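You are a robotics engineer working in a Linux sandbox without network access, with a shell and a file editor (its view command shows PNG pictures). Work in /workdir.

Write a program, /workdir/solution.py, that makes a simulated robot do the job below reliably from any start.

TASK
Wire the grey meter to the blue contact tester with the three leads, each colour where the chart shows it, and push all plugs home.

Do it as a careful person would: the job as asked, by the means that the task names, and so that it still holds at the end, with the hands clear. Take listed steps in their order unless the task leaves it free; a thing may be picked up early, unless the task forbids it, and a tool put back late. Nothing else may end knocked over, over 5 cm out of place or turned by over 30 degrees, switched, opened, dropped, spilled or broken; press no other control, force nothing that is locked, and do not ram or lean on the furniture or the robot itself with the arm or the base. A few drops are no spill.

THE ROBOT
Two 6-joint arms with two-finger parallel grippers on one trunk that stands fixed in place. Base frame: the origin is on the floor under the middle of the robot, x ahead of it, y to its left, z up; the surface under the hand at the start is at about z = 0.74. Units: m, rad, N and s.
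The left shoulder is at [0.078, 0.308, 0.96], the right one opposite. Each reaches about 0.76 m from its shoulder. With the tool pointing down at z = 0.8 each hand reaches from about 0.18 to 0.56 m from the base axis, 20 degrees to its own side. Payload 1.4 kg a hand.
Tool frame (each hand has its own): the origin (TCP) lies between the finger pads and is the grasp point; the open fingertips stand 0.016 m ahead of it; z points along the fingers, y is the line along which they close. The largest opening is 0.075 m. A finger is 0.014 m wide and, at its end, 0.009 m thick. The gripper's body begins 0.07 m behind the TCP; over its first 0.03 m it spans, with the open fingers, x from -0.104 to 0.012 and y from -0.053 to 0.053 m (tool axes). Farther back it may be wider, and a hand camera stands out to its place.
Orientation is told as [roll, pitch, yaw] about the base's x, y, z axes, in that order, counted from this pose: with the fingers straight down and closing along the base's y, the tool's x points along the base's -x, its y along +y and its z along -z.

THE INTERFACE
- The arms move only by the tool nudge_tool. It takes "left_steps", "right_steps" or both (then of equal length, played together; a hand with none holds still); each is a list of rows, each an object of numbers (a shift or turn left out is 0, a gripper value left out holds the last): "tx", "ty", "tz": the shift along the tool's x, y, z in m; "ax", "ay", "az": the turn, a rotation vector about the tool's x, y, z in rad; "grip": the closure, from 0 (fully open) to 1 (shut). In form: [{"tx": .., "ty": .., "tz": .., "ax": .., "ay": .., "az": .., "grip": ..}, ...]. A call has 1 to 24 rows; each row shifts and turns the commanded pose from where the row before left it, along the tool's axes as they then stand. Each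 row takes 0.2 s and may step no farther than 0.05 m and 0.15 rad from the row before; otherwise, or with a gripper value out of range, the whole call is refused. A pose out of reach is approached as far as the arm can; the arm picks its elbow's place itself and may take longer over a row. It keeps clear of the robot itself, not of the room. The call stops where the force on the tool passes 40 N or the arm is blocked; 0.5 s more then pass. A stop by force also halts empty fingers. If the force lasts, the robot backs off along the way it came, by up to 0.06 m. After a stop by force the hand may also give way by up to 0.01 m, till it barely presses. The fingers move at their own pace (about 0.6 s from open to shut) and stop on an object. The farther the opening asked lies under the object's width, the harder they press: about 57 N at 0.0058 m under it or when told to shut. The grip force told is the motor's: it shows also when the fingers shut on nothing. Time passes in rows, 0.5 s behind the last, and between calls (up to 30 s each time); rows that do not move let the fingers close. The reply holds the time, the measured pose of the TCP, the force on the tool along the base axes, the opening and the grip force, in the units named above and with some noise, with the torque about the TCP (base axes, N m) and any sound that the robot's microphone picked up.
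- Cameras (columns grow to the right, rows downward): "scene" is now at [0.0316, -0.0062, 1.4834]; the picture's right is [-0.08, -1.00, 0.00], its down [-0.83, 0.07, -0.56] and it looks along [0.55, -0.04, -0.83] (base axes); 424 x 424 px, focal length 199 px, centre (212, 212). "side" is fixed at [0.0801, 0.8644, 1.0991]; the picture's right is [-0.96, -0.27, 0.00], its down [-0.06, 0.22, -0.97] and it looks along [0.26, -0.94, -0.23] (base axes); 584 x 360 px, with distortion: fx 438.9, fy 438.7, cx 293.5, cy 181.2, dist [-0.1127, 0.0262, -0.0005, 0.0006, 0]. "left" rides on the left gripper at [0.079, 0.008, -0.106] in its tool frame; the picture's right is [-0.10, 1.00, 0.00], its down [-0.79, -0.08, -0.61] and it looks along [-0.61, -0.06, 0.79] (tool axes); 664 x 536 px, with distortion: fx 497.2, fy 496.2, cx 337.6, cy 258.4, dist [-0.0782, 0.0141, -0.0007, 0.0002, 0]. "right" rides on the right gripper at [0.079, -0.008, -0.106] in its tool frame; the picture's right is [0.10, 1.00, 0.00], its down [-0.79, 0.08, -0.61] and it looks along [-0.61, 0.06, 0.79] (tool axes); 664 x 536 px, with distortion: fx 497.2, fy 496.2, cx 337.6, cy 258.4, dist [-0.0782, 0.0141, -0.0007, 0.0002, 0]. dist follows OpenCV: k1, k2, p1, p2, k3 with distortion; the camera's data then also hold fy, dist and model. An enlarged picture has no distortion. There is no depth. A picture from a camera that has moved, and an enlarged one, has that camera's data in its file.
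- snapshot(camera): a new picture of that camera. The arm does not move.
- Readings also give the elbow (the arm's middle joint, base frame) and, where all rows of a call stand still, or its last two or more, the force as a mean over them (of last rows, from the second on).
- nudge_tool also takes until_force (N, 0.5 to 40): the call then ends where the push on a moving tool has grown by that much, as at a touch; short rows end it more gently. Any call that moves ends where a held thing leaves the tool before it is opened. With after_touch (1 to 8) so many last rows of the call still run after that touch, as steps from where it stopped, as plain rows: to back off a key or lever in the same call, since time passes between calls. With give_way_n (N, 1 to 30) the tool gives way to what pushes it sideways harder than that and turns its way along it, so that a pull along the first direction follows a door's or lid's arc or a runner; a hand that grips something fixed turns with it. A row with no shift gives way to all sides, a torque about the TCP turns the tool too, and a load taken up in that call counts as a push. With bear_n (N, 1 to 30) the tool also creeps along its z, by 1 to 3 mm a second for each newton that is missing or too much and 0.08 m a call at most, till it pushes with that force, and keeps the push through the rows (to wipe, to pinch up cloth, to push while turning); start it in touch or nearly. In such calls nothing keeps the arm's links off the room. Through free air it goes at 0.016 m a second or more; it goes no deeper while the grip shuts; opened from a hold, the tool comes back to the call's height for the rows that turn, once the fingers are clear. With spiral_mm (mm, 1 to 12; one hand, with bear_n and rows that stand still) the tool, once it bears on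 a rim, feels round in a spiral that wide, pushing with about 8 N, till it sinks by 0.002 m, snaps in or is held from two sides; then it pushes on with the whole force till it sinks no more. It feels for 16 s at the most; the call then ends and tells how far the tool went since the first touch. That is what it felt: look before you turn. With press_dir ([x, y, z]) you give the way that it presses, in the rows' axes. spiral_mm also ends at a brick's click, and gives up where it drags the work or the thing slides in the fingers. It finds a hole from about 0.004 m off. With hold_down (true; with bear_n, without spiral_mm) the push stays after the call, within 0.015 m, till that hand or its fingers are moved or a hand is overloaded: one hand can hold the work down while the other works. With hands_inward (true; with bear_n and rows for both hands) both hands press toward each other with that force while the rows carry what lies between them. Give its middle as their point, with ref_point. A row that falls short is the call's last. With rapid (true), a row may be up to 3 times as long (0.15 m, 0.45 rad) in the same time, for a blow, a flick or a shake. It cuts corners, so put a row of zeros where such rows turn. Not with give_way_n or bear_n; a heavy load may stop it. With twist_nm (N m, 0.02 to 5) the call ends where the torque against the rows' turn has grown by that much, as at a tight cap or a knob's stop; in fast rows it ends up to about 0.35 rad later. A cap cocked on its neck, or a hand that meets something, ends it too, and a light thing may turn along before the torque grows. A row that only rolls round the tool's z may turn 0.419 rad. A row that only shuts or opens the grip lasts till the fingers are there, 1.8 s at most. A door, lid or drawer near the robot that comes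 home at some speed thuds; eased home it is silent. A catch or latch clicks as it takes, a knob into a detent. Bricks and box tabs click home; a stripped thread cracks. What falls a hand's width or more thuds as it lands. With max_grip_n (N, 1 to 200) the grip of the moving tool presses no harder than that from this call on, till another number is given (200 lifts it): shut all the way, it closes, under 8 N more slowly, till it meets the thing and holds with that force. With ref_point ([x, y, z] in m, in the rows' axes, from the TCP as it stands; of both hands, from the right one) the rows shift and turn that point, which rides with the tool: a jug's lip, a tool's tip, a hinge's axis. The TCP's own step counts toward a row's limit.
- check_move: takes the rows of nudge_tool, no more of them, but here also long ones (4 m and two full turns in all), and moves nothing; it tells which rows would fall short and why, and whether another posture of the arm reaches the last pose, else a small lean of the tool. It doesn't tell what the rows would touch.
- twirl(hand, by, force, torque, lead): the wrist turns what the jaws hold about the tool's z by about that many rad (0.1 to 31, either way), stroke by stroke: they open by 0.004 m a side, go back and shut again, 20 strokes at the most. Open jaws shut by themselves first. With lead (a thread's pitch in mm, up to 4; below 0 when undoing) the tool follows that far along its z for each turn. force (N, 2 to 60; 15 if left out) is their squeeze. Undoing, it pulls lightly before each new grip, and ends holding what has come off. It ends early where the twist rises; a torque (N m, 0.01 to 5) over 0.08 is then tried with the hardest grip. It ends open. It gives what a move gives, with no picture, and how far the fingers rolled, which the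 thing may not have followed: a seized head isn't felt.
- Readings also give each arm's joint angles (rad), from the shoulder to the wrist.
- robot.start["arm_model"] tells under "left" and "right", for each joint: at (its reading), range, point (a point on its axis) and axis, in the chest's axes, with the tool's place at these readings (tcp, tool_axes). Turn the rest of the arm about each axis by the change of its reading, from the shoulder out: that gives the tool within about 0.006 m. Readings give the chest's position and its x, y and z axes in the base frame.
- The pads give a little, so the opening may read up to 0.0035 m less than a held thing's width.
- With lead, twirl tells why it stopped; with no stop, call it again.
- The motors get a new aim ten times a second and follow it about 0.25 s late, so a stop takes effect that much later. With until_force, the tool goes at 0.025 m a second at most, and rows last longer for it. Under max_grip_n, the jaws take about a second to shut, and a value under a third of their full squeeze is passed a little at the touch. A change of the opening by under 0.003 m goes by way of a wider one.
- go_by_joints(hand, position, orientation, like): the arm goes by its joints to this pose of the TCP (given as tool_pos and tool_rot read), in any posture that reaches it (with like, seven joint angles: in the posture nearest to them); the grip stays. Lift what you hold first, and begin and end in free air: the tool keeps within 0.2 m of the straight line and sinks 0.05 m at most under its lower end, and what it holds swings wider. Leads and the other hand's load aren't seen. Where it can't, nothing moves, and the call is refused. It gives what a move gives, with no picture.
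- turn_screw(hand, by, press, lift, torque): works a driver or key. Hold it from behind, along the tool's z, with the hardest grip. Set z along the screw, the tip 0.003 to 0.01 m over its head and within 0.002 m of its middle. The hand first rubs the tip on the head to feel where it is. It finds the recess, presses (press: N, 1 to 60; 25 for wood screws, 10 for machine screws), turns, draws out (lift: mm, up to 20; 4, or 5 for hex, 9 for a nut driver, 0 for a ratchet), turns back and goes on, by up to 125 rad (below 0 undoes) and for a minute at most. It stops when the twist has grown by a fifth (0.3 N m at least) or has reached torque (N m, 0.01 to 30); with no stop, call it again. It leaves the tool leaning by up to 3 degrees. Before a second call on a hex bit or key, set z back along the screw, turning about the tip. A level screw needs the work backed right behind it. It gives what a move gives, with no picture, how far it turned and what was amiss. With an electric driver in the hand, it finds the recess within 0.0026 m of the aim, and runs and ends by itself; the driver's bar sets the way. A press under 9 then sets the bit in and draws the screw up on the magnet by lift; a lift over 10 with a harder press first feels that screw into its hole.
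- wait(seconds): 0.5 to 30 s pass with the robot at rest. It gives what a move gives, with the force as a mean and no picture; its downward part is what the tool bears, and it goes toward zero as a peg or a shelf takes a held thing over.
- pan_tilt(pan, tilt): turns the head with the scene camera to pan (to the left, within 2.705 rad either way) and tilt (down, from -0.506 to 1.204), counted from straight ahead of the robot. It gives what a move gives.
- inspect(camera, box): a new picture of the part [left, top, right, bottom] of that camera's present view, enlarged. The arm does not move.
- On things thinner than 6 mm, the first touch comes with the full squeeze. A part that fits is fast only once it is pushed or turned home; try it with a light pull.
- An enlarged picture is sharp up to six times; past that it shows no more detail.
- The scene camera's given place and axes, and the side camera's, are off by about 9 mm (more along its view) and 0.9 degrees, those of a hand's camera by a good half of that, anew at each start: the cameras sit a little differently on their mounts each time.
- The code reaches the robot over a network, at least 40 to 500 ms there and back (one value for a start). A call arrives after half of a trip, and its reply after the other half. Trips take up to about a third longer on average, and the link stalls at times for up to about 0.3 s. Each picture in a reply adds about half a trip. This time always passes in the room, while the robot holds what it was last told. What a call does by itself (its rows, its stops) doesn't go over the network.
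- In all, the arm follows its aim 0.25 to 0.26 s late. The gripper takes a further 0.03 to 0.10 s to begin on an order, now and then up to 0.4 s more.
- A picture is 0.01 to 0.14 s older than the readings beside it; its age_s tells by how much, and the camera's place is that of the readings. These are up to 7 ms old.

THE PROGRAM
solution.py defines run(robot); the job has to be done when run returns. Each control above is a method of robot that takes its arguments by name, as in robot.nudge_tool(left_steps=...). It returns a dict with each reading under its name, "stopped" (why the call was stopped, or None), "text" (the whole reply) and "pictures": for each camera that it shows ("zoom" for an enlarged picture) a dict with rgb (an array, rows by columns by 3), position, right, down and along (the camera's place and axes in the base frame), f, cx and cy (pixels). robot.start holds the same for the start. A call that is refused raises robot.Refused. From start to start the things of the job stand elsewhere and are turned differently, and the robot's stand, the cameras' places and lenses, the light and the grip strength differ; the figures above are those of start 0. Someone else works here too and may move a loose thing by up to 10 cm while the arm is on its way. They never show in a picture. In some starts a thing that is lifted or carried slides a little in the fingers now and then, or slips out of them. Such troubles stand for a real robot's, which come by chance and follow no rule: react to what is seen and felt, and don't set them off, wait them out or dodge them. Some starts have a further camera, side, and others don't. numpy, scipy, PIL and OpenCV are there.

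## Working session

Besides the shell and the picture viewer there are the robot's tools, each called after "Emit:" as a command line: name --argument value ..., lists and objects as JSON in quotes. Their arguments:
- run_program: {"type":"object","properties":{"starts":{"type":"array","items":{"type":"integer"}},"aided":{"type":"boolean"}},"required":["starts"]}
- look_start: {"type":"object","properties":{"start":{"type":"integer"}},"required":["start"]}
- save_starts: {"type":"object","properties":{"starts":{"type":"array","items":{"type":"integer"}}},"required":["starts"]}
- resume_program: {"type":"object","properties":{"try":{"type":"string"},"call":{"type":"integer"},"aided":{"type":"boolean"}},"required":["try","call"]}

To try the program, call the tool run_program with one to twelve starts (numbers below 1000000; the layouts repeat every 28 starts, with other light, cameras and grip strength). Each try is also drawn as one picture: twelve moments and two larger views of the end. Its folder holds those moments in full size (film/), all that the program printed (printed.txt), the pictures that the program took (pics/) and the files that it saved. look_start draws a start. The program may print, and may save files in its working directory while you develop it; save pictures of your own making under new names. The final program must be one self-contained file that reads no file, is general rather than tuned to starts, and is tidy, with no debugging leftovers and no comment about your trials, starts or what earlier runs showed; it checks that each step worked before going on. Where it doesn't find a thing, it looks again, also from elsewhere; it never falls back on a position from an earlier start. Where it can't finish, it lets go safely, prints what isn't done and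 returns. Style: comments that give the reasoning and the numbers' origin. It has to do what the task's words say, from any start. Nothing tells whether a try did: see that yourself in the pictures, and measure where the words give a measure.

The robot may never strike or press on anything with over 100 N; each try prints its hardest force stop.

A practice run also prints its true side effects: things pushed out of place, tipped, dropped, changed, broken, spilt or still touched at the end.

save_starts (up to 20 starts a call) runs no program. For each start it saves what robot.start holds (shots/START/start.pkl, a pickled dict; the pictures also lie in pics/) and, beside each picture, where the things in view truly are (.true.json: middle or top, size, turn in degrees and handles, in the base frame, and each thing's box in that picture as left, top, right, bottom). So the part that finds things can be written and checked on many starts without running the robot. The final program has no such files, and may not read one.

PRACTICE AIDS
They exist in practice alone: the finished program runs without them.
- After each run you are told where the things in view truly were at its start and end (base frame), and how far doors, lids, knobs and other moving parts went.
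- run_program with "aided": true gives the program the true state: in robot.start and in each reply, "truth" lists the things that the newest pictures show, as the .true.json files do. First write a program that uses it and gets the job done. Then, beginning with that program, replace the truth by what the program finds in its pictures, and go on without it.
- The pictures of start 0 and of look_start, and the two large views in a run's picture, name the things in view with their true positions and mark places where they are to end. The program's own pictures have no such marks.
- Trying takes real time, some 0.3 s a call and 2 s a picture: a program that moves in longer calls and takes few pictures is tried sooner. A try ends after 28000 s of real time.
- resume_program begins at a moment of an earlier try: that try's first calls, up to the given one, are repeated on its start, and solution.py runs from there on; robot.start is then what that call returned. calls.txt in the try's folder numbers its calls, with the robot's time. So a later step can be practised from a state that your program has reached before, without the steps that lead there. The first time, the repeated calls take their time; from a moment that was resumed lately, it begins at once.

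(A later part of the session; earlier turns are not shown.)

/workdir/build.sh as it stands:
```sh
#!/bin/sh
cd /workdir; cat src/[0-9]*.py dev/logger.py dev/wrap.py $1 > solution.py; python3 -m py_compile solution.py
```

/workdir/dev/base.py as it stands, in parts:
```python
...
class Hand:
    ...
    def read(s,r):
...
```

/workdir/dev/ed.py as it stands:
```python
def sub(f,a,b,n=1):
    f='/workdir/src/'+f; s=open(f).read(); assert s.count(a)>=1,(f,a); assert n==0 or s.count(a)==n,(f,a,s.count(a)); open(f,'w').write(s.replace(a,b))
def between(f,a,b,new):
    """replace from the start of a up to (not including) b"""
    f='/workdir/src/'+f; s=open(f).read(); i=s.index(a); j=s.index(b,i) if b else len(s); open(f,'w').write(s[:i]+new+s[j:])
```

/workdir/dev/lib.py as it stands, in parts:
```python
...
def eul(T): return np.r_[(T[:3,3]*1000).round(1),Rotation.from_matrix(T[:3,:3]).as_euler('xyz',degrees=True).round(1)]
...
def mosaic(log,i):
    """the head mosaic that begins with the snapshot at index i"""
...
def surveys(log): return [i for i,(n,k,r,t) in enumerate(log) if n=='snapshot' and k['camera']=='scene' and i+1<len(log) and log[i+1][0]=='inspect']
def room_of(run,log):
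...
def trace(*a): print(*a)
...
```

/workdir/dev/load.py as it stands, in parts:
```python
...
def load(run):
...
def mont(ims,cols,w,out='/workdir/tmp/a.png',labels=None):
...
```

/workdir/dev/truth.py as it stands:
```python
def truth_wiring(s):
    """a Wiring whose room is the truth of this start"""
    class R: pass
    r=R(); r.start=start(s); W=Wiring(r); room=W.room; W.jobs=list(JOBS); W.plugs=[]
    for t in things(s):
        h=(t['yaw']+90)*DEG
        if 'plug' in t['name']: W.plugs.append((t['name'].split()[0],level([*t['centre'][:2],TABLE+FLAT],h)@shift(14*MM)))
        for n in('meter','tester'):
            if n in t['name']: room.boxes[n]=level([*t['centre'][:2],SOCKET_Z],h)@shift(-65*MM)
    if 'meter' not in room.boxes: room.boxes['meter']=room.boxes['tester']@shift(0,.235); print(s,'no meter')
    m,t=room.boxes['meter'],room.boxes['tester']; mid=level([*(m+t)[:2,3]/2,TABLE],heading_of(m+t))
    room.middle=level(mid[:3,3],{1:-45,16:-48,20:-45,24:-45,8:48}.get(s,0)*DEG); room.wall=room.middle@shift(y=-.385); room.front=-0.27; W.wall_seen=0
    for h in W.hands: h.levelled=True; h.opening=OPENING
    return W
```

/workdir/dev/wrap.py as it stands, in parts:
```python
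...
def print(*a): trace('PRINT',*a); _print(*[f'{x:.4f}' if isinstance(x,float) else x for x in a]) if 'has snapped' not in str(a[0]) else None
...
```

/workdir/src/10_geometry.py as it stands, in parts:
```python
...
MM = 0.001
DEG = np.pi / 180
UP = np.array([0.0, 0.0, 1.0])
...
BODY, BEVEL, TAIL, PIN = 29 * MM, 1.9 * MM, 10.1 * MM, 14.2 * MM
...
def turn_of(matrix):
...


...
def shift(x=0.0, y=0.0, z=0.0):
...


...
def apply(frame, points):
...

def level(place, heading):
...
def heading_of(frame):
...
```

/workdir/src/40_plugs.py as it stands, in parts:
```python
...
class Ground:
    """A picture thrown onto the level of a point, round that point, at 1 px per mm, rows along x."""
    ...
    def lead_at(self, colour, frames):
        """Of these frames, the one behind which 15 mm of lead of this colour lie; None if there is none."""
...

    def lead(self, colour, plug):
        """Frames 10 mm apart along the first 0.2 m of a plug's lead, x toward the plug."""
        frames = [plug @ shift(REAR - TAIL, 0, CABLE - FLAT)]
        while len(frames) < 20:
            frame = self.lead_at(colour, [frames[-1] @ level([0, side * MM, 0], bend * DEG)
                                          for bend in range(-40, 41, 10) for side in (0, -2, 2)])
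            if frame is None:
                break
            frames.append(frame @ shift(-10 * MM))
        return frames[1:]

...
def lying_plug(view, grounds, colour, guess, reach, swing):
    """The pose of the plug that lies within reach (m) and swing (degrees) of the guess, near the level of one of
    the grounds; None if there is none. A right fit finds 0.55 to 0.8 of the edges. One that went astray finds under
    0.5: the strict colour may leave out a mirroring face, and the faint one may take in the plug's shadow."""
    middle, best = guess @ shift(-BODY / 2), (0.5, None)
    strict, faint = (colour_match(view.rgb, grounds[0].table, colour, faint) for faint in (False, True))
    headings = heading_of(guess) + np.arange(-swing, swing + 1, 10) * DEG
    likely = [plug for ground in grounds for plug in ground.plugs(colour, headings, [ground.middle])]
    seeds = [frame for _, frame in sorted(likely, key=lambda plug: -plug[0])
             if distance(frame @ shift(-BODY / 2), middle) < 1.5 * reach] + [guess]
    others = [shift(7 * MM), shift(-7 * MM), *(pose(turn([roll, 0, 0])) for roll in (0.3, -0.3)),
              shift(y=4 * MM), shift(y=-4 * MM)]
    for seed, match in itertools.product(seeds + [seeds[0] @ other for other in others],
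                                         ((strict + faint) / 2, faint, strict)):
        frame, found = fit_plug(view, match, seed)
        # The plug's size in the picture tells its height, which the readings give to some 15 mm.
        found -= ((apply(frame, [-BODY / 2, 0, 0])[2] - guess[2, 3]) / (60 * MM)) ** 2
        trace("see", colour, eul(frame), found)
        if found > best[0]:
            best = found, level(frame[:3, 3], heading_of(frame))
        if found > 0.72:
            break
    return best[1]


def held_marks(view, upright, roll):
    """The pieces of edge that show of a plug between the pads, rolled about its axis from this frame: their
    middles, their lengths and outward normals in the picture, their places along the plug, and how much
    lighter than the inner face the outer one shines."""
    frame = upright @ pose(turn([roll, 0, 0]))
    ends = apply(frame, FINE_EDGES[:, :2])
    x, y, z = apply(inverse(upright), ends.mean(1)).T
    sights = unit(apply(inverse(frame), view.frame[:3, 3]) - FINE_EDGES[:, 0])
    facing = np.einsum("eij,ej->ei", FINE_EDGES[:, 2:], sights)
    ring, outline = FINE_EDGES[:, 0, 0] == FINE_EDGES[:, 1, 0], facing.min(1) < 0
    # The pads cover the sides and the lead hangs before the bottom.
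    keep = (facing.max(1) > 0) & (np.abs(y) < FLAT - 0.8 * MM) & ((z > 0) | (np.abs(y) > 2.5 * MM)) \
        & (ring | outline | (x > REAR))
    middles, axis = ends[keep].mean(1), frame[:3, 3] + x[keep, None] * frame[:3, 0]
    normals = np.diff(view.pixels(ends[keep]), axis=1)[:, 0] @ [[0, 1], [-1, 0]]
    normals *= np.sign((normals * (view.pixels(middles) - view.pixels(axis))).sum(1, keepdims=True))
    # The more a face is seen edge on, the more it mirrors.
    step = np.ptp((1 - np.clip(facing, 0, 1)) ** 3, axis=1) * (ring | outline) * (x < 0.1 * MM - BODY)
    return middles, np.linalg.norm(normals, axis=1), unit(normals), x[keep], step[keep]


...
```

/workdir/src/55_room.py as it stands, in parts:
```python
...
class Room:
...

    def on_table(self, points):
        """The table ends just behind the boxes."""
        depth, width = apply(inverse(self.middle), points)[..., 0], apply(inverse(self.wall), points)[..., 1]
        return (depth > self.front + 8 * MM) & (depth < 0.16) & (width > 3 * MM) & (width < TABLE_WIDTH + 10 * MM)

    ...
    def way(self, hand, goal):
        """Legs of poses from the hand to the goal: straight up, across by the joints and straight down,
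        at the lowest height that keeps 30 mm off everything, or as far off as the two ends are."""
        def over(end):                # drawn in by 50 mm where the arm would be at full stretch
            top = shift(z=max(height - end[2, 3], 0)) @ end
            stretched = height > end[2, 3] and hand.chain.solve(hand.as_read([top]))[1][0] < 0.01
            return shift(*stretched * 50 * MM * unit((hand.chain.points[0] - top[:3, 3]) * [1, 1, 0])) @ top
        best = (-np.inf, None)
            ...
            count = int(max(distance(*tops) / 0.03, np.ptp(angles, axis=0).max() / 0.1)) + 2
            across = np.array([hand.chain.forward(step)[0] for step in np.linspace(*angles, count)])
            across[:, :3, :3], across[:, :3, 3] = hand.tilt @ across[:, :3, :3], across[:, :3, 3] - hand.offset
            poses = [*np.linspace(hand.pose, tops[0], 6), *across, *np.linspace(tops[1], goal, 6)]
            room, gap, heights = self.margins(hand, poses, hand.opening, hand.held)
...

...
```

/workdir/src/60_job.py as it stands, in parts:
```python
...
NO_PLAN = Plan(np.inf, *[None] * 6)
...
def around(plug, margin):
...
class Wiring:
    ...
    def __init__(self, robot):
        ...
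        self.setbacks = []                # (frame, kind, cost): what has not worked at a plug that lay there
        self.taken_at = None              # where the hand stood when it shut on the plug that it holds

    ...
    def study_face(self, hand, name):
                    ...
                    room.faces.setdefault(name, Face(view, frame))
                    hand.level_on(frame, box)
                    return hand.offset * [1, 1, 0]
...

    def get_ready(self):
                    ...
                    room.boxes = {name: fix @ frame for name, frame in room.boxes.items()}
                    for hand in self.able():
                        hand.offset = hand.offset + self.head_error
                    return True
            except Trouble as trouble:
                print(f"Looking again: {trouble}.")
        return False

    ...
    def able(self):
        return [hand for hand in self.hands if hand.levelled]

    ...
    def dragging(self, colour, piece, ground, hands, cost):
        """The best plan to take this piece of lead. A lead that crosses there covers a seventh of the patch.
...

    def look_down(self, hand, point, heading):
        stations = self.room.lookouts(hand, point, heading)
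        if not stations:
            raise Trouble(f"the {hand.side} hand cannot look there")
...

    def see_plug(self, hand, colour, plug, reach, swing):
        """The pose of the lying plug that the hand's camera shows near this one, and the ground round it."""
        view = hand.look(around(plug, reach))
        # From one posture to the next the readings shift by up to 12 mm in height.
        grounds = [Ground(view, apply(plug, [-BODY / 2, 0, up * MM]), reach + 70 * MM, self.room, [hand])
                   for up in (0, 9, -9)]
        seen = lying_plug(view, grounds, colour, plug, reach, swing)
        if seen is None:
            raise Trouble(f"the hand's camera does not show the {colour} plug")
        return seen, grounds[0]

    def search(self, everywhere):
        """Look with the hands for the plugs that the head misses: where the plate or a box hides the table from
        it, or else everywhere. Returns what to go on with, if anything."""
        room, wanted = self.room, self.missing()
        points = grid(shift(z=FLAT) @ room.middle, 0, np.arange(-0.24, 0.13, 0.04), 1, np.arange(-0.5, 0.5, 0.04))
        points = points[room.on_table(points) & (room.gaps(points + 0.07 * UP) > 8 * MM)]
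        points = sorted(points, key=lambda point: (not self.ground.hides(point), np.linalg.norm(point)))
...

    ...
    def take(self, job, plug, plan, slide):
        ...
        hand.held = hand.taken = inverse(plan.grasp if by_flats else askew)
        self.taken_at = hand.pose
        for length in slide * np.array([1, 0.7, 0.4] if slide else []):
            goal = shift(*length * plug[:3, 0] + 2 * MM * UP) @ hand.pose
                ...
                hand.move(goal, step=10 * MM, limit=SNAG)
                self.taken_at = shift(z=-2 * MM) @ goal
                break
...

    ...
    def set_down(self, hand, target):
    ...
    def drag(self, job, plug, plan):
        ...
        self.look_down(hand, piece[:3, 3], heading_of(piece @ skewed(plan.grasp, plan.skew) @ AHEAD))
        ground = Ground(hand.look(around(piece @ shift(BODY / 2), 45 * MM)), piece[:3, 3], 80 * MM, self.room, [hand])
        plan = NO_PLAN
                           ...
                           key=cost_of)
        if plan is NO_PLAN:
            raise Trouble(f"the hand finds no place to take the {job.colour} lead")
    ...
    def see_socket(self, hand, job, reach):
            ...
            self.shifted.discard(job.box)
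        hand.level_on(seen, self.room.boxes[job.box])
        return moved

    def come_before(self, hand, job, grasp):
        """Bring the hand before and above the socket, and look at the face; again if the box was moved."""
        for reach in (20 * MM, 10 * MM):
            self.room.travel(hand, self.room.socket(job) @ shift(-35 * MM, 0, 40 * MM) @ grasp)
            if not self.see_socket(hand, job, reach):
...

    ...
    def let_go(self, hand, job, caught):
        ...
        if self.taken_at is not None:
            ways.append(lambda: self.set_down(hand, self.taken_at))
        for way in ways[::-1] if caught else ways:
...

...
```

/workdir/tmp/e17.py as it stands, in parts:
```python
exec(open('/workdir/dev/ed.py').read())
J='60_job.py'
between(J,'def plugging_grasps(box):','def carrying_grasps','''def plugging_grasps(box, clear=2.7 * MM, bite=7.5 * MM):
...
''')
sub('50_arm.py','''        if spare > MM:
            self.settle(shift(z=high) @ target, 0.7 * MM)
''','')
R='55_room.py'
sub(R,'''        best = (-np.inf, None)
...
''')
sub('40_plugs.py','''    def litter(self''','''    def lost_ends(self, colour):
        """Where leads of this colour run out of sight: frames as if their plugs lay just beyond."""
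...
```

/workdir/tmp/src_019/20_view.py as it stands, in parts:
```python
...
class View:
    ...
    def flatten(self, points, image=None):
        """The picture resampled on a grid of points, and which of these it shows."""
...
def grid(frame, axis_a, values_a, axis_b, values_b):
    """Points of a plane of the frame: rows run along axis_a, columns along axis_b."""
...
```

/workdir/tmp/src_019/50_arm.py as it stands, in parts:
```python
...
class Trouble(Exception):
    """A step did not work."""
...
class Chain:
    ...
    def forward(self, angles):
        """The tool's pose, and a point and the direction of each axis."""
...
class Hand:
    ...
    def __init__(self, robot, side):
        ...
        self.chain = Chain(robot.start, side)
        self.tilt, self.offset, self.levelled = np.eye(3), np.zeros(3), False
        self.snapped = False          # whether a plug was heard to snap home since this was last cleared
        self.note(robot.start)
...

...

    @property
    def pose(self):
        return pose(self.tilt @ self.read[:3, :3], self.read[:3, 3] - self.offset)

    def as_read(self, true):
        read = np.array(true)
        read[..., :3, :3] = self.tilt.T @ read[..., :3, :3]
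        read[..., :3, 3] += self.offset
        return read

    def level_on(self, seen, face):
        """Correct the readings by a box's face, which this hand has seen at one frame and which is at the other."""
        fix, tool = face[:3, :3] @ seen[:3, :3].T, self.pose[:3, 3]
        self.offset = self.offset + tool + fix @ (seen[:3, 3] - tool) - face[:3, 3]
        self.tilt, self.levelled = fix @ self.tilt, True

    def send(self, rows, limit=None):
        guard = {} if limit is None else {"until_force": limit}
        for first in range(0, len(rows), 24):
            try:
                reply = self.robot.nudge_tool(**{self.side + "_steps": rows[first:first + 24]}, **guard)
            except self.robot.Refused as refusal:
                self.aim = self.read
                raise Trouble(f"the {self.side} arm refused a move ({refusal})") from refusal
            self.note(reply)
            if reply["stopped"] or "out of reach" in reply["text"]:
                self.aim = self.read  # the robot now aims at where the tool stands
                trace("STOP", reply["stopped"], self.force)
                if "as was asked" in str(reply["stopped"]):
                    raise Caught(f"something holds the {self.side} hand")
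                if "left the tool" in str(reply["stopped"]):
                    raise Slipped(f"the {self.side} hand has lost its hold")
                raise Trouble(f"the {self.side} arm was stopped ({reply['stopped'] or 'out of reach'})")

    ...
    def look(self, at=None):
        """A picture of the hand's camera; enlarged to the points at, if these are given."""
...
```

```bash
cd /workdir; python3 tmp/t.py 021_start40 250 400 seated,face,relax,held,line,seek | cut -c1-220; cat tmp/v.py
```

```text
[260] grip 1.40 12.10 [-0.5 1.2 2.9]
[279] pushes 7: from [-13.4 -0.5 1.1] to [-5.3 -2. 0.2] F 3.50 [-8.5 -2.4 2. ]
[287] pushes 6: from [-5.9 -0.4 0.1] to [-0.8 -0.7 0.7] F 8.00 [-13.3 -3.1 1.6] snap
[294] PRINT The red plug has snapped into the meters socket 1.
[302] loose [(red, 0.88, 481, -397, -10)]
[302] JOB (red, tester, 1) right [480.7 -396.7 746.7 0. 0. -10. ] plug 1.16
[305] see red [479. -419.8 735.5 -6.9 0.9 -3.4] 0.77
[305] PRINT Trying again: the fingers have no room at the red plug.
[305] EXC
[312] loose [(red, 0.88, 481, -397, -10)]
[312] JOB (red, tester, 1) right [480.7 -396.7 746.7 0. 0. -10. ] drag 8.32
[315] PRINT Trying again: the hand finds no place to take the red lead.
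[315] EXC
[322] loose [(red, 0.88, 481, -397, -10)]
[322] JOB (red, tester, 1) right [480.7 -396.7 746.7 0. 0. -10. ] drag 11.32
[325] PRINT Trying again: the hand finds no place to take the red lead.
[325] EXC
[332] loose [(red, 0.88, 481, -397, -10)]
[332] JOB (red, tester, 1) right [480.7 -396.7 746.7 0. 0. -10. ] plug 12.16
[335] see red [479.6 -419.7 735.3 -7.1 0.7 -3.4] 0.76
[335] PRINT Trying again: the fingers have no room at the red plug.
[335] EXC
[342] loose [(red, 0.88, 481, -397, -10)]
[342] JOB (red, tester, 1) right [480.7 -396.7 746.7 0. 0. -10. ] drag 14.32
[345] PRINT Trying again: the hand finds no place to take the red lead.
[345] EXC
[352] loose [(red, 0.88, 481, -397, -10)]
[352] JOB (red, tester, 1) right [480.7 -396.7 746.7 0. 0. -10. ] drag 17.32
[355] PRINT Trying again: the hand finds no place to take the red lead.
[355] EXC
[363] loose [(red, 0.87, 481, -397, -10)]
[363] JOB (red, tester, 1) right [480.7 -396.7 746.7 0. 0. -10. ] drag 20.32
[366] PRINT Trying again: the hand finds no place to take the red lead.
[366] EXC
[374] loose [(red, 0.88, 481, -397, -10)]
[374] JOB (red, tester, 1) right [480.7 -396.7 746.7 0. 0. -10. ] carry 21.76
[377] see red [479.4 -420. 735. -6.9 0.8 -3.4] 0.78
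[377] PRINT Trying again: the fingers have no room at the red plug.
[377] EXC
[385] loose [(red, 0.87, 481, -397, -10)]
[385] JOB (red, tester, 1) right [480.7 -396.7 746.7 0. 0. -10. ] drag 23.32
[388] PRINT Trying again: the hand finds no place to take the red lead.
[388] EXC
[396] loose [(red, 0.87, 481, -397, -10)]
[396] JOB (red, tester, 1) right [480.7 -396.7 746.7 0. 0. -10. ] drag 26.32
[399] PRINT Trying again: the hand finds no place to take the red lead.
[399] EXC
import sys; sys.path.insert(0,'dev')
from load import *
log=load(sys.argv[1]); tags=sys.argv[2].split(','); cols=int(sys.argv[3]); w=int(sys.argv[4])
ims=[];lab=[]
for i,(n,kw,r,tag) in enumerate(log):
    if (tag in tags or 'all' in tags or str(i) in tags) and r['pictures'] and i>0:
        for c,p in r['pictures'].items(): ims.append(p['rgb']); lab.append(f'{i} {kw.get("camera")} {tag}')
print(lab)
mont(ims,cols,w,labels=lab)
```

View /workdir/runs/021_start40/film.png

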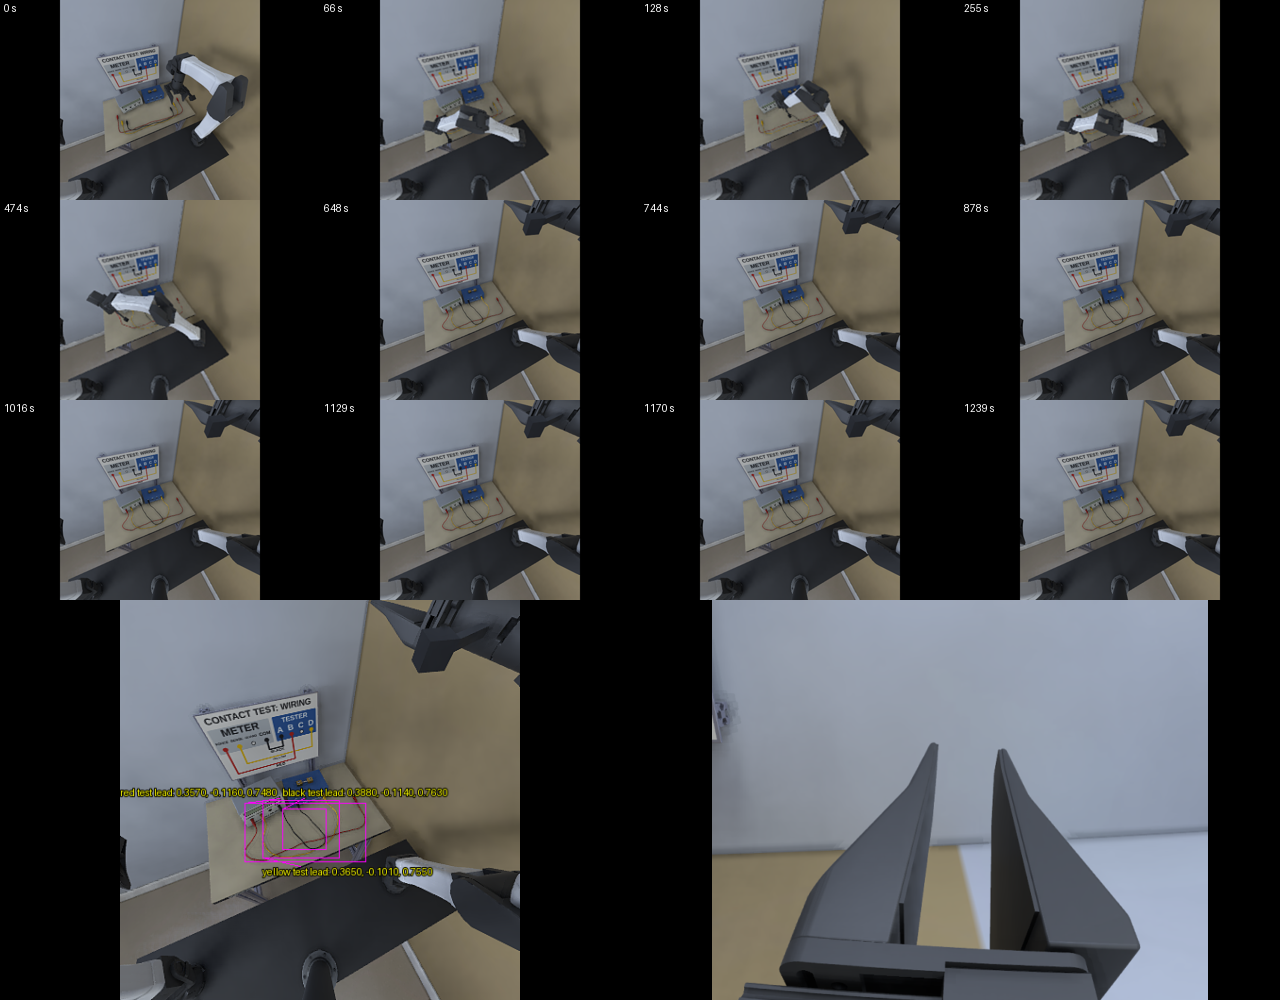

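```bash
cd /workdir; cat > tmp/w3.py <<'E'
exec(open('/workdir/dev/lib.py').read())
run='021_start40'
log=load(run); room,hands,head=room_of(run,log)
print('wall',eul(room.wall),'middle',eul(room.middle),'head',head*1000,{k:eul(v) for k,v in room.boxes.items()})
for i in (305,315):
    st=log[i][2]['state']; print(i,st['side'],eul(st['pose']),st['offset']*1000,turn_of(st['tilt'])/DEG)
for i,(n,k,r,t) in enumerate(log):
    st=r.get('state')
    if st and t in('see_socket','study_face'): print(i,st['side'],st['job'],st['offset']*1000,turn_of(st['tilt'])/DEG) if i>200 else None
v=mosaic(log,surveys(log)[0]); v.frame=shift(*-head)@v.frame
w=room.wall
flat,_=v.flatten(grid(w,0,np.arange(0.3,-0.35,-0.001),1,np.arange(0.9,-0.1,-0.001)))
flat[::4,900]=(255,0,255); flat[::4,120]=(255,0,255)
mont([flat,log[305][2]['pictures']['zoom']['rgb'],log[315][2]['pictures']['zoom']['rgb']],3,650)
E
python3 tmp/w3.py; grep wall runs/021_*/trace.txt; grep -E "loose|see " runs/021_start40/trace.txt | sed 's/np.float[0-9]*//g' | head -30 | cut -c1-260
```

```text
wall [ 534.3 -466.3  740.     0.     0.     1. ] middle [527.4 -68.4 740.    0.    0.    1. ] head [-20.99   8.42  -0.  ] {'meter': array([524.2,  38.5, 787. ,   0. ,   0. ,  11.4]), 'tester': array([ 530.7, -175.2,  787. ,    0. ,    0. ,   -0.4])}
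305 right [ 394.6 -381.5  821.5 -180.    34.7  170.2] [-0.81  3.71 16.73] [-0.75  4.7   0.77]
315 right [ 376.7 -391.3  816.9  179.8   20.   179.9] [-0.81  3.71 16.73] [-0.75  4.7   0.77]
204 right ('yellow', 'tester', 3) [-2.17  2.12 16.72] [-0.64  4.75  1.12]
207 right ('yellow', 'tester', 3) [-0.19 -6.32  9.91] [2.59 4.39 0.43]
210 right ('yellow', 'tester', 3) [ 0.64 -7.95  9.74] [2.69 4.3  0.5 ]
226 right ('yellow', 'tester', 3) [-0.02 -7.9   9.6 ] [2.71 4.39 0.49]
266 right ('red', 'meter', 0) [ 1.66 -8.22 10.29] [2.76 4.44 0.54]
269 right ('red', 'meter', 0) [-3.12  4.73 16.55] [-0.88  4.66  0.37]
275 right ('red', 'meter', 0) [-2.88  5.67 16.31] [-0.95  4.61  0.46]
286 right ('red', 'meter', 0) [-2.84  5.25 16.85] [-0.92  4.62  0.4 ]
runs/021_start32/trace.txt:[8] wall 0.37176877 -0.39
runs/021_start39/trace.txt:[8] wall 0.31922653 -0.38
runs/021_start40/trace.txt:[6] wall 0.32840008 -0.40
runs/021_start41/trace.txt:[8] wall 0.23836923 -0.39
runs/021_start43/trace.txt:[8] wall 0.31293386 -0.39
runs/021_start83/trace.txt:[8] wall 0.256981 -0.39
runs/021_start92/trace.txt:[6] wall 0.2691899 -0.39
runs/021_start94/trace.txt:[8] wall 0.37320694 -0.39
[20] loose [('black', 0.94, 423.0, 124.0, 0.0), ('black', 0.87, 404.0, -285.0, 0.0), ('red', 0.96, 506.0, 194.0, 0.0), ('red', 0.9, 481.0, -397.0, -10.0), ('yellow', 0.96, 444.0, -333.0, 0.0), ('yellow', 0.91, 440.0, 162.0, 0.0)]
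[23] see black [419.6 152.5 748.1   8.8   1.1   0.6] 0.82
[26] see black [417.4 137.8 753.8   3.    1.   -0.5] 0.67
[26] see black [417.4 137.8 753.8   3.    1.   -0.5] 0.67
[26] see black [417.5 137.8 753.7   2.9   1.   -0.5] 0.66
[26] see black [417.3 137.8 753.8   3.1   1.1  -0.5] 0.67
[26] see black [416.8 137.8 754.    3.3  -2.1  -0.7] 0.60
[26] see black [418.2 137.7 753.5   1.7   0.9  -0.5] 0.67
[26] see black [421.2 151.5 748.3   3.4   0.3  -0.7] 0.20
[26] see black [421.1 151.5 748.4   3.4   0.3  -0.7] 0.20
[26] see black [419.1 151.4 748.2   1.2  -0.    2.7] 0.08
[26] see black [417.3 137.8 753.8   3.1   1.   -0.5] 0.67
[26] see black [417.4 137.8 753.8   3.    1.   -0.5] 0.67
[26] see black [417.3 137.8 753.8   3.1   1.   -0.5] 0.67
[26] see black [417.4 137.8 753.8   3.    1.   -0.5] 0.67
[26] see black [418.3 137.7 753.5   1.5   0.9  -0.5] 0.67
[26] see black [418.2 137.7 753.6   1.8   0.9  -0.5] 0.67
[26] see black [417.3 137.8 753.8   3.4   1.   -0.5] 0.70
[26] see black [419.6 137.6 753.2   7.5  -2.8  -0.7] 0.56
[26] see black [419.5 137.7 753.3   6.5   0.3  -0.5] 0.67
[26] see black [420.2 137.2 753.2 -10.2   0.   -0.9] 0.59
[26] see black [423.7 137.3 752.  -19.   -1.4  -0.7] 0.57
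[26] see black [422.3 137.3 752.4 -15.2  -0.1  -0.7] 0.57
[26] see black [434.9 139.5 748.5  -1.6  -4.6   3. ] 0.25
[26] see black [431.2 137.9 749.7   3.2  -2.6  -0.8] 0.41
[26] see black [417.4 137.8 753.8   3.    1.   -0.5] 0.66
[26] see black [417.4 137.8 753.8   3.    1.   -0.5] 0.67
[26] see black [443.7 133.3 745.6   0.8  -0.2   0.2] 0.21
[26] see black [417.4 137.8 753.8   3.    1.   -0.5] 0.67
[83] loose [('black', 0.95, 405.0, -288.0, 40.0), ('red', 0.95, 506.0, 194.0, 0.0), ('red', 0.89, 481.0, -397.0, -10.0), ('yellow', 0.95, 444.0, -333.0, 0.0), ('yellow', 0.92, 439.0, 162.0, 0.0)]
```

View /workdir/tmp/a.png

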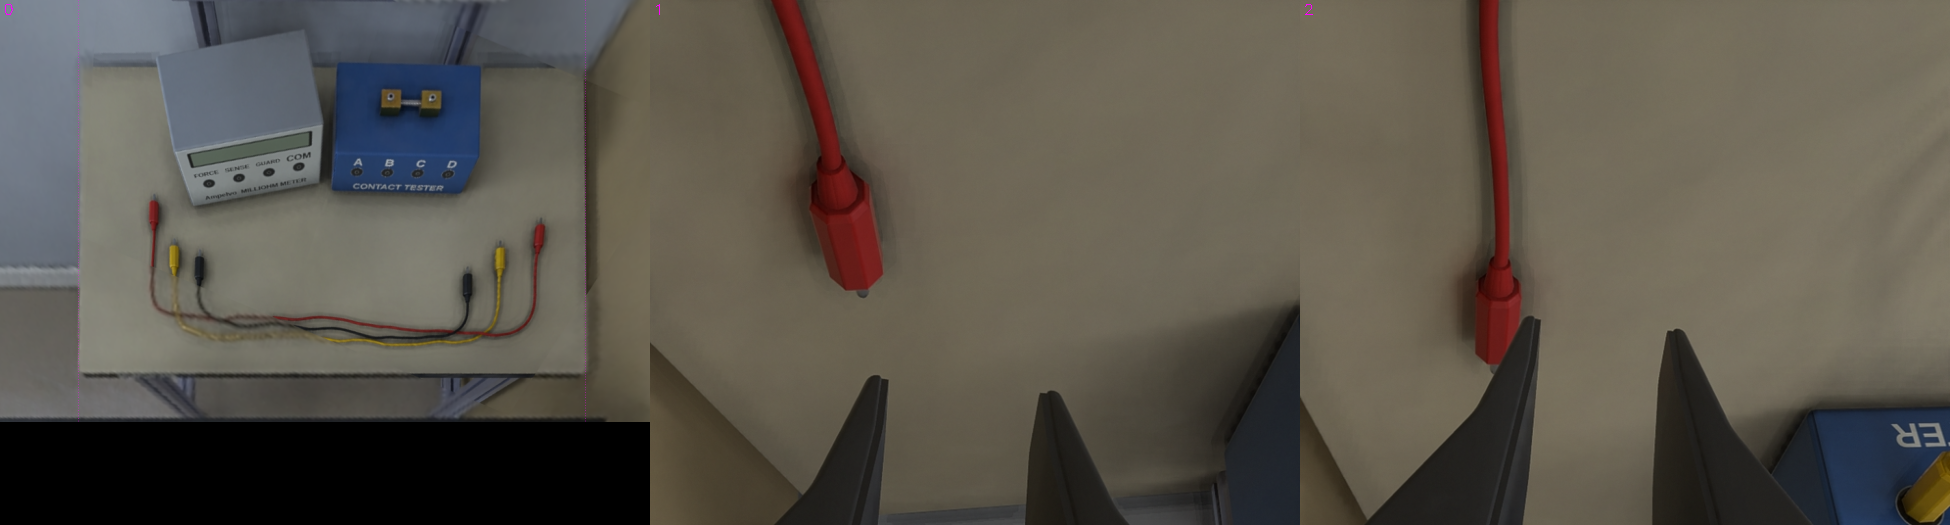

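```bash
cd /workdir; python3 - <<'E'
exec(open('/workdir/dev/ed.py').read())
sub('50_arm.py','''        self.tilt, self.offset, self.levelled = np.eye(3), np.zeros(3), False
''','''        self.tilt, self.offset = np.eye(3), np.zeros(3)
        self.levels = {}              # tilt and offset as they were before each box, by its name
''')
between('50_arm.py','    @property\n    def pose','    def send','''    @property
    def pose(self):
        return self.as_true(self.read)

    def as_true(self, read):
        true = np.array(read)
        true[..., :3, :3] = self.tilt @ true[..., :3, :3]
        true[..., :3, 3] -= self.offset
        return true

    def as_read(self, true):
        read = np.array(true)
        read[..., :3, :3] = self.tilt.T @ read[..., :3, :3]
        read[..., :3, 3] += self.offset
        return read

    def level_on(self, name, seen, face):
        """Correct the readings by a box's face, which this hand has seen at one frame and which is at the other."""
        fix, tool = face[:3, :3] @ seen[:3, :3].T, self.pose[:3, 3]
        self.offset = self.offset + tool + fix @ (seen[:3, 3] - tool) - face[:3, 3]
        self.tilt = fix @ self.tilt
        self.levels[name] = self.tilt, self.offset

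    def recall(self, name):
        """The joints' play shifts the readings by up to 15 mm and 4 degrees from one box to the other."""
        self.tilt, self.offset = self.levels.get(name) or next(iter(self.levels.values()))

    def anchor(self, view, error):
        """Correct the readings and this picture, in which a known thing seems to lie off by the error."""
        self.offset = self.offset + error
        view.frame = shift(*-error) @ view.frame

''')
sub('55_room.py','''            across = np.array([hand.chain.forward(step)[0] for step in np.linspace(*angles, count)])
            across[:, :3, :3], across[:, :3, 3] = hand.tilt @ across[:, :3, :3], across[:, :3, 3] - hand.offset
''','''            across = hand.as_true([hand.chain.forward(step)[0] for step in np.linspace(*angles, count)])
''')
sub('55_room.py','''    def on_table(self''','''    def box_near(self, point):
        return min(self.boxes, key=lambda name: np.linalg.norm(self.boxes[name][:3, 3] - point))

    def on_table(self''')
sub('60_job.py','hand.level_on(frame, box)','hand.level_on(name, frame, box)')
sub('60_job.py','hand.level_on(seen, self.room.boxes[job.box])','hand.level_on(job.box, seen, self.room.boxes[job.box])')
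sub('60_job.py','''                    for hand in self.able():
                        hand.offset = hand.offset + self.head_error
''','''                    for hand in self.able():
                        hand.levels = {name: (tilt, offset + self.head_error)
                                       for name, (tilt, offset) in hand.levels.items()}
                        hand.offset = hand.offset + self.head_error
''')
sub('60_job.py','if hand.levelled]','if hand.levels]')
sub('60_job.py','''    def look_down(self, hand, point, heading):
''','''    def look_down(self, hand, point, heading):
        hand.recall(self.room.box_near(point))
''')
between('60_job.py','    def see_plug','    def search','''    def see_plug(self, hand, colour, plug, reach, swing):
        """The pose of the lying plug that the hand's camera shows near this one, and the ground round it. The
        readings may be 25 mm off here. Unless the plug is farther off, and so was moved, it corrects them: the
        room that the fingers have is known from the same picture as the plug."""
        view, middle = hand.look(around(plug, reach)), apply(plug, [-BODY / 2, 0, 0])
        # From one posture to the next the readings shift by up to 12 mm in height.
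        grounds = [Ground(view, middle + up * MM * UP, reach + 70 * MM, self.room, [hand]) for up in (0, 9, -9)]
        seen = lying_plug(view, grounds, colour, plug, reach, swing)
        if seen is None:
            raise Trouble(f"the hand's camera does not show the {colour} plug")
        error = apply(seen, [-BODY / 2, 0, 0]) - middle
        error[:2] *= np.linalg.norm(error[:2]) < 28 * MM
        trace("anchor", error * 1000)
        hand.anchor(view, error)
        return shift(*-error) @ seen, Ground(view, middle, reach + 70 * MM, self.room, [hand])

''')
sub('60_job.py','''        self.taken_at = hand.pose
''','''        self.taken_at = hand.read
''')
sub('60_job.py','self.taken_at = shift(z=-2 * MM) @ goal','self.taken_at = shift(z=-2 * MM) @ hand.read')
sub('60_job.py','self.set_down(hand, self.taken_at)','self.set_down(hand, hand.as_true(self.taken_at))')
sub('60_job.py','# where the hand stood when it shut on the plug that it holds','# the hand\'s reading when it shut on the plug that it holds')
between('60_job.py','        ground = Ground(hand.look(around(piece @ shift(BODY / 2)','        if plan is NO_PLAN:','''        view, plan = hand.look(around(piece @ shift(BODY / 2), 45 * MM)), NO_PLAN
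        found = Ground(view, piece[:3, 3], 80 * MM, self.room, [hand]).lead_across(job.colour, piece, 28)
        if found is not None:
            hand.anchor(view, (found - piece)[:3, 3])
        ground = Ground(view, piece[:3, 3], 80 * MM, self.room, [hand])
        for along in (0, -15, 15, -30):
            found = ground.lead_across(job.colour, piece @ shift(along * MM), 18)
            if found is not None:
                plan = min(plan, self.dragging(job.colour, found, ground, [hand], abs(along) / 30), key=cost_of)
''')
sub('40_plugs.py','''    def lead(self, colour, plug):''','''    def lead_across(self, colour, piece, reach):
        """The frame on a lead of this colour that runs within reach (mm) beside this one; None if there is none."""
        found = self.lead_at(colour, [piece @ level([0, side * MM, 0], bend * DEG) @ shift(7 * MM)
                                      for side in range(-reach, reach + 1) for bend in range(-30, 31, 10)])
        return None if found is None else found @ shift(-7 * MM)

    def lead(self, colour, plug):''')
sub('60_job.py','''        for reach in (20 * MM, 10 * MM):
''','''        hand.recall(job.box)
        for reach in (20 * MM, 10 * MM):
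''')
E
sed -i 's/h.tilt,h.offset,h.levelled=st\[.tilt.\],st.get(.offset.,UP\*st.get(.sag.,0)),True;/h.tilt,h.offset=st["tilt"],st["offset"]; h.levels={"meter":(h.tilt,h.offset)};/' dev/lib.py; sed -i 's/h.levelled=True/h.levels={"meter":(h.tilt,h.offset)}/' dev/truth.py; grep -n levelled -r src dev tmp/*.py | head
for r in 83 92 43; do echo == $r; python3 tmp/t.py 021_start$r 0 999 seated,face,relax,held,line,seek,see,loose,mount,EXC | cut -c1-170; done
```

```text
src/30_boxes.py:24:        # A hand camera that is not yet levelled misjudges the pitch by up to a fifth.
tmp/e18.py:70:sub('50_arm.py','self.tilt, self.sag, self.levelled = np.eye(3), 0.0, False','self.tilt, self.offset, self.levelled = np.eye(3), np.zeros(3), False')
tmp/e18.py:79:        self.tilt, self.levelled = fix @ self.tilt, True
tmp/p22.py:6:W=Wiring(Replay(log,0)); W.room=room; W.hands=[hands[1]]; h=hands[1]; st=log[425][2]['state']; h.tilt,h.sag,h.levelled=st['tilt'],st['sag'],True
tmp/plan1.py:14:    for H in W.hands: H.levelled=True
== 83
[8] wall 0.256981 -0.39
[20] JOB (black, tester, 0) right [408. -107. 746.7 0. 0. 20. ] plug 0.89
[26] plan plug 0.89 0.00 [-34.5 0. 10.1 180. 40. 180. ] slide 0.00 0.00 0.00
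[33] grip 1.42 12.20 [-1.3 -0.8 4.4]
[49] pushes 8: from [-14.7 0.4 1.1] to [-6.1 -0.6 0. ] F 3.50 [-7.8 -0.7 2.8]
[58] pushes 6: from [-6.3 0.3 0.6] to [-2.4 0.2 0.7] F 8.00 [-8.7 -0.3 1.1] snap
[65] PRINT The black plug has snapped into the testers socket 1.
[70] JOB (yellow, tester, 3) right [407.6 -287.5 746.7 0. 0. 10. ] plug 0.89
[74] plan plug 0.89 0.00 [-34.5 0. 10.1 180. 40. 180. ] slide 0.00 0.00 0.00
[83] grip 0.81 12.10 [-0.8 0.3 1.8]
[99] pushes 8: from [-13.9 0. 2.3] to [-5.3 -0.6 -0.2] F 3.50 [-8.7 -0.7 4.3]
[108] pushes 8: from [-5.5 -0.2 -0. ] to [0.1 -0.2 1. ] F 9.50 [-10.6 0.1 -1.3] snap
[117] PRINT The yellow plug has snapped into the testers socket 4.
[122] JOB (red, meter, 0) left [506.6 214.5 746.7 0. 0. 10. ] plug 1.65
[128] plan plug 1.53 0.00 [-34.2 0. 9.6 180. 45. 180. ] slide 0.00 0.00 0.00
[136] grip 0.06 12.00 [-1.7 0.6 2.3]
[152] pushes 10: from [-12.8 -0.7 2.5] to [-2.6 1.4 -0.4] F 3.50 [-10.7 1.8 5.8]
[163] pushes 4: from [-3.4 0.4 -0.3] to [0.5 0.3 0.4] F 6.50 [-8.8 0.3 1.2] snap
[168] PRINT The red plug has snapped into the meters socket 1.
[173] JOB (yellow, meter, 1) left [367.6 211.5 746.7 0. 0. 10. ] plug 2.45
[179] plan plug 1.55 0.00 [-34.2 0. 9.6 180. 45. 180. ] slide 0.00 0.00 0.00
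[191] grip -0.53 12.00 [-1.8 0.3 2.9]
[210] pushes 6: from [-13.6 -0.8 3.3] to [-7.8 0.9 0.1] F 3.50 [-5.5 0.7 1.3]
[217] pushes 9: from [-6.3 0. 0.8] to [1.8 1.1 1. ] F 8.00 [-8.8 2.2 1.4] snap
[227] PRINT The yellow plug has snapped into the meters socket 2.
[232] JOB (black, meter, 3) left [275. 279. 746.7 0. 0. 20. ] carry 5.98
[237] plan carry 6.07 0.00 [-12.5 0. 10.1 180. -8. 180. ] slide 0.00 0.00 0.00
[250] grip 0.88 11.90 [-0.2 -0.3 2.2]
[289] JOB (black, meter, 3) left [388.6 231.5 746.7 0. 0. -10. ] plug 1.38
[296] plan plug 0.94 0.00 [-34.2 0. 9.6 180. 45. 180. ] slide 0.00 0.00 0.00
[305] grip 1.42 11.60 [-0.4 0.7 0.6]
[325] pushes 8: from [-13.3 -0.3 3.2] to [-3.6 1.3 0.2] F 3.50 [-5.5 0.2 2.9]
[334] pushes 5: from [-4.9 0.4 -0.3] to [-0.9 1.2 0.1] F 8.00 [-10.2 2.2 0. ] snap
[340] PRINT The black plug has snapped into the meters socket 4.
[346] JOB (red, tester, 1) right [579.6 -372.5 746.7 0. 0. 10. ] drag 9.49
[357] STOP stopped in row 1 (right hand): the held thing left the tool; the commanded pose is now the measured one [0.2 -0.4 0.8]
[357] drag 2.34 3.70 [416.2 -339.3 756.1 180. 30. 120. ] [386.2 -287.3 766.1 180. 30. 120. ] 0.33
[365] JOB (red, tester, 1) right [540.6 -363.5 746.7 0. 0. -10. ] plug 1.21
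[372] plan plug 1.10 0.00 [-34.5 0. 10.1 180. 40. 180. ] slide 0.00 0.00 0.00
[380] grip 0.40 12.10 [-2.4 0.3 2.8]
[395] pushes 7: from [-13.2 0.2 2.7] to [-4.3 -1.2 0.3] F 3.50 [-7.8 -1.9 4.1]
[403] pushes 5: from [-4.6 -0.2 0.2] to [0.7 -0. 0.6] F 8.00 [-7.7 -0.5 2.8] snap
[409] PRINT The red plug has snapped into the testers socket 2.
== 92
[6] wall 0.2691899 -0.39
[20] JOB (black, meter, 3) left [334.1 375.8 746.7 0. 0. 60. ] plug 0.89
[26] plan plug 0.89 0.00 [-34.2 0. 9.6 180. 45. 180. ] slide 0.00 0.00 0.00
[35] grip -0.71 11.90 [-1.1 -1.8 1.6]
[50] pushes 10: from [-12.3 -1. 3. ] to [-1.2 2.4 0.1] F 3.50 [-8.6 1.3 3.7]
[61] pushes 4: from [-4.1 0.2 -0.2] to [0.2 0.4 0.8] F 8.00 [-8.8 1.4 -0.3] snap
[66] PRINT The black plug has snapped into the meters socket 4.
[73] JOB (yellow, meter, 1) left [312.1 417.4 746.7 0. 0. 50. ] plug 2.31
[78] plan plug 2.27 10.00 [-34.2 0. 9.6 180. 45. 180. ] slide 0.00 0.00 0.00
[86] grip -0.63 11.70 [-0.8 -1.3 1.6]
[101] pushes 7: from [-13.2 -1.4 2.5] to [-2.3 1.8 -1.1] F 3.50 [-9.4 -1.3 7.8]
[109] pushes 7: from [-4.6 0.1 -1.7] to [0.7 -0. -0.3] F 11.00 [-11.6 0.3 1.3] snap
[117] PRINT The yellow plug has snapped into the meters socket 2.
[125] JOB (red, tester, 1) left [623.9 109.6 746.7 0. 0. 40. ] plug 1.34
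[131] plan plug 2.08 -10.00 [-33. 0. 9.6 180. 45. 180. ] slide 27.00 0.00 5.07
[143] grip 3.23 12.10 [2. -3. 6.3]
[146] covered 0.31
[146] PRINT Trying again: another lead lies between the fingers with the red plug.
[170] JOB (red, tester, 1) left [652.4 119.5 746.7 0. 0. 30. ] plug 1.17
[176] plan plug 2.88 0.00 [-33. 0. 9.6 180. 45. 180. ] slide 23.00 0.00 14.40
[190] grip 1.17 12.10 [1.8 -2.6 3.9]
[205] pushes 9: from [-12.8 -0.7 2.9] to [-2. 1.7 0.3] F 3.50 [-8.6 2.2 3.7]
[215] pushes 5: from [-3.9 0.6 0.3] to [0.9 0.4 0.8] F 8.00 [-8.9 2.4 2.1] snap
[221] PRINT The red plug has snapped into the testers socket 2.
[228] JOB (red, meter, 0) left [222.9 544.6 746.7 0. 0. 40. ] plug 3.30
[235] plan plug 2.78 -20.00 [-34.2 0. 9.6 180. 45. 180. ] slide 0.00 0.00 0.00
[243] grip 1.21 11.90 [-1.8 0.5 2.4]
[259] pushes 6: from [-14.5 0.8 2.1] to [-6.1 1. -1.3] F 3.50 [-4.9 0.3 3.5]
[266] pushes 10: from [-7.3 -0.3 -1.5] to [-2.2 -0.6 -0.8] F 14.00 [-17.6 1.4 2.6]
[278] stays [-5.1 0.1 -0.4 0.3 -3.8 0.8]
[288] regrip 11.80 [-36.5 0. 9.6 180. 45. 180. ] -5.13 1.16
[289] pushes 7: from [-4.3 0.6 0.1] to [-1.5 0. 0.3] F 8.00 [-11.4 0.8 1.9] snap
[297] PRINT The red plug has snapped into the meters socket 1.
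[305] JOB (black, tester, 0) left [677.3 163.5 746.7 0. 0. 80. ] drag 9.10
[318] drag 3.17 3.20 [627.4 56.6 755.1 -180. 45. -170. ] [468. 70.5 765.1 -180. 45. -170. ] 0.57
[328] JOB (black, tester, 0) left [550.3 144.5 746.7 0. 0. 80. ] plug 2.51
[334] plan plug 3.67 -30.00 [-34.5 0. 10.1 180. 40. 180. ] slide 0.00 0.00 0.00
[349] grip 1.47 11.80 [-1.2 0. 3.2]
[352] OFF [0.6 -12.5 -1.3 2. -0. -1.9] [4.1 -2.3 -0.2]
[354] OFF [-3.2 10.5 -6.9 -2.1 0.6 1.8] [1.4 -0.7 0.1]
[372] pushes 7: from [-13.9 0.2 1.5] to [-5.7 1.4 -0.2] F 3.50 [-5.5 0.3 2.6]
[380] pushes 8: from [-6.3 -0.3 -0.5] to [-0.5 0.3 0.2] F 9.50 [-9.3 2.3 0.5] snap
[389] PRINT The black plug has snapped into the testers socket 1.
[396] JOB (yellow, tester, 3) left [707.1 110.4 746.7 0. 0. 50. ] drag 9.35
[407] drag 4.20 3.30 [576.7 30.7 756.1 180. 30. 150. ] [507.4 70.7 766.1 180. 30. 150. ] 0.25
[417] JOB (yellow, tester, 3) left [664.4 96.2 746.7 0. 0. 20. ] plug 1.07
[422] plan plug 1.41 0.00 [-33. 0. 9.6 180. 45. 180. ] slide 0.00 0.00 0.00
[434] grip 0.73 12.00 [0.6 -2.1 4.1]
[449] pushes 7: from [-12. -0.7 3.1] to [-1.5 1.8 0.2] F 3.50 [-6.9 3.4 2.2]
[457] pushes 5: from [-3.5 0.1 0.2] to [2.3 0.7 0.9] F 8.00 [-7.4 4. -1.9] snap
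[463] PRINT The yellow plug has snapped into the testers socket 4.
== 43
[8] wall 0.31293386 -0.39
[20] JOB (yellow, tester, 3) right [402.2 -236.4 746.7 0. 0. 10. ] plug 0.89
[25] plan plug 0.89 0.00 [-34.5 0. 10.1 180. 40. 180. ] slide 0.00 0.00 0.00
[34] grip 0.20 12.00 [0.2 0.2 2.1]
[49] pushes 9: from [-13.5 0.4 2.9] to [-3.7 -0.4 -1.4] F 3.50 [-7.8 -0.9 7.2]
[59] pushes 7: from [-4.4 0.1 -0.9] to [0.7 0. -0.1] F 11.00 [-13.8 0.1 2.9] snap
[67] PRINT The yellow plug has snapped into the testers socket 4.
[73] JOB (black, meter, 3) left [436.4 102.1 746.7 0. 0. 0. ] plug 0.89
[80] plan plug 0.89 0.00 [-34.2 0. 9.6 180. 45. 180. ] slide 0.00 0.00 0.00
[90] grip 1.72 11.80 [-2.2 -0.2 4.9]
[107] pushes 9: from [-12.1 -1.6 3.6] to [-2.1 1.4 -0.3] F 3.50 [-7.1 1.8 2.5]
[117] pushes 6: from [-2.5 0.2 -0. ] to [2.7 0.2 0.5] F 8.00 [-9.3 3.8 1.8] snap
[124] PRINT The black plug has snapped into the meters socket 4.
[130] JOB (black, tester, 0) right [398.5 -298.7 746.7 0. 0. 30. ] plug 0.99
[135] plan plug 0.91 0.00 [-34.5 0. 10.1 180. 40. 180. ] slide 0.00 0.00 0.35
[142] grip 1.10 11.90 [-2. 0.2 4.3]
[160] pushes 7: from [-15.3 1.2 1.5] to [-8. -0.5 1. ] F 3.50 [-3.5 0.8 0.9]
[168] pushes 7: from [-9.2 -0.2 0.4] to [-2.1 -0.3 0.9] F 9.50 [-8.9 -0.1 0.3] snap
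[176] PRINT The black plug has snapped into the testers socket 1.
[181] JOB (red, tester, 1) right [519.4 -360.9 746.7 0. 0. 0. ] plug 1.69
[186] plan plug 1.35 0.00 [-34.5 0. 10.1 180. 40. 180. ] slide 0.00 0.00 0.00
[195] grip 1.16 11.90 [-0.8 0.1 1.7]
[209] pushes 7: from [-13. 0.4 1.5] to [-5.2 -0.9 1. ] F 3.50 [-6.3 -0.6 1.7]
[217] pushes 7: from [-5.3 -0.1 0.3] to [0.6 -0.2 1.2] F 8.00 [-10. -0.2 -1.9] snap
[225] PRINT The red plug has snapped into the testers socket 2.
[230] JOB (red, meter, 0) left [505.4 223.1 746.7 0. 0. 0. ] plug 0.89
[235] plan plug 0.89 0.00 [-34.2 0. 9.6 180. 45. 180. ] slide 0.00 0.00 0.00
[243] grip 1.38 12.00 [-1.5 0.4 1.3]
[263] pushes 7: from [-14.1 0. 1.9] to [-4.8 1.2 -0.3] F 3.50 [-9.1 2.3 4.1]
[271] pushes 4: from [-5.4 0.7 -0.2] to [-1.5 1.2 0.2] F 8.00 [-10.4 1.4 0.9] snap
[276] PRINT The red plug has snapped into the meters socket 1.
[282] JOB (yellow, meter, 1) left [326.5 254. 746.7 0. 0. 20. ] plug 4.10
[289] plan plug 4.64 40.00 [-34.2 0. 9.6 180. 45. 180. ] slide 0.00 0.00 0.00
[300] grip -0.10 12.00 [-1.6 -0.3 5.1]
[302] covered 0.15
[302] PRINT Trying again: another lead lies between the fingers with the yellow plug.
[316] JOB (yellow, meter, 1) left [325.5 269.3 746.7 0. 0. 30. ] carry 5.50
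[322] plan carry 5.50 0.00 [-14.5 0. 9.3 180. 0. 180. ] slide 0.00 0.00 0.00
[335] grip -0.38 12.10 [-0.5 -0.2 1.9]
[362] JOB (yellow, meter, 1) left [406.4 206.1 746.7 0. 0. 0. ] plug 0.89
[368] plan plug 0.89 0.00 [-34.2 0. 9.6 180. 45. 180. ] slide 0.00 0.00 0.00
[376] grip 0.54 11.80 [0.2 -0.2 2. ]
[396] pushes 7: from [-13.1 -0.6 3.1] to [-3.7 1.4 0.3] F 3.50 [-6.5 -0.1 4.3]
[404] pushes 6: from [-4.7 0.3 0.2] to [0. 0.4 0.8] F 8.00 [-9. 0.3 0.8] snap
[411] PRINT The yellow plug has snapped into the meters socket 2.
```

```bash
cd /workdir; python3 - <<'E'
exec(open('/workdir/dev/ed.py').read())
sub('40_plugs.py','''    middle, best = guess @ shift(-BODY / 2), (0.5, None)
''','''    middle, fits = guess @ shift(-BODY / 2), [(0.5, None)]
''')
between('40_plugs.py','''        if found > best[0]:
            best = found, level(''','def held_marks','''        fits.append((found, level(frame[:3, 3], heading_of(frame))))
        if found > 0.72 or sum(fit[0] > 0.62 for fit in fits) > 5:
            break
    return max(fits, key=lambda fit: fit[0])[1]


''')
E
./build.sh
```

```text
(no output)
```

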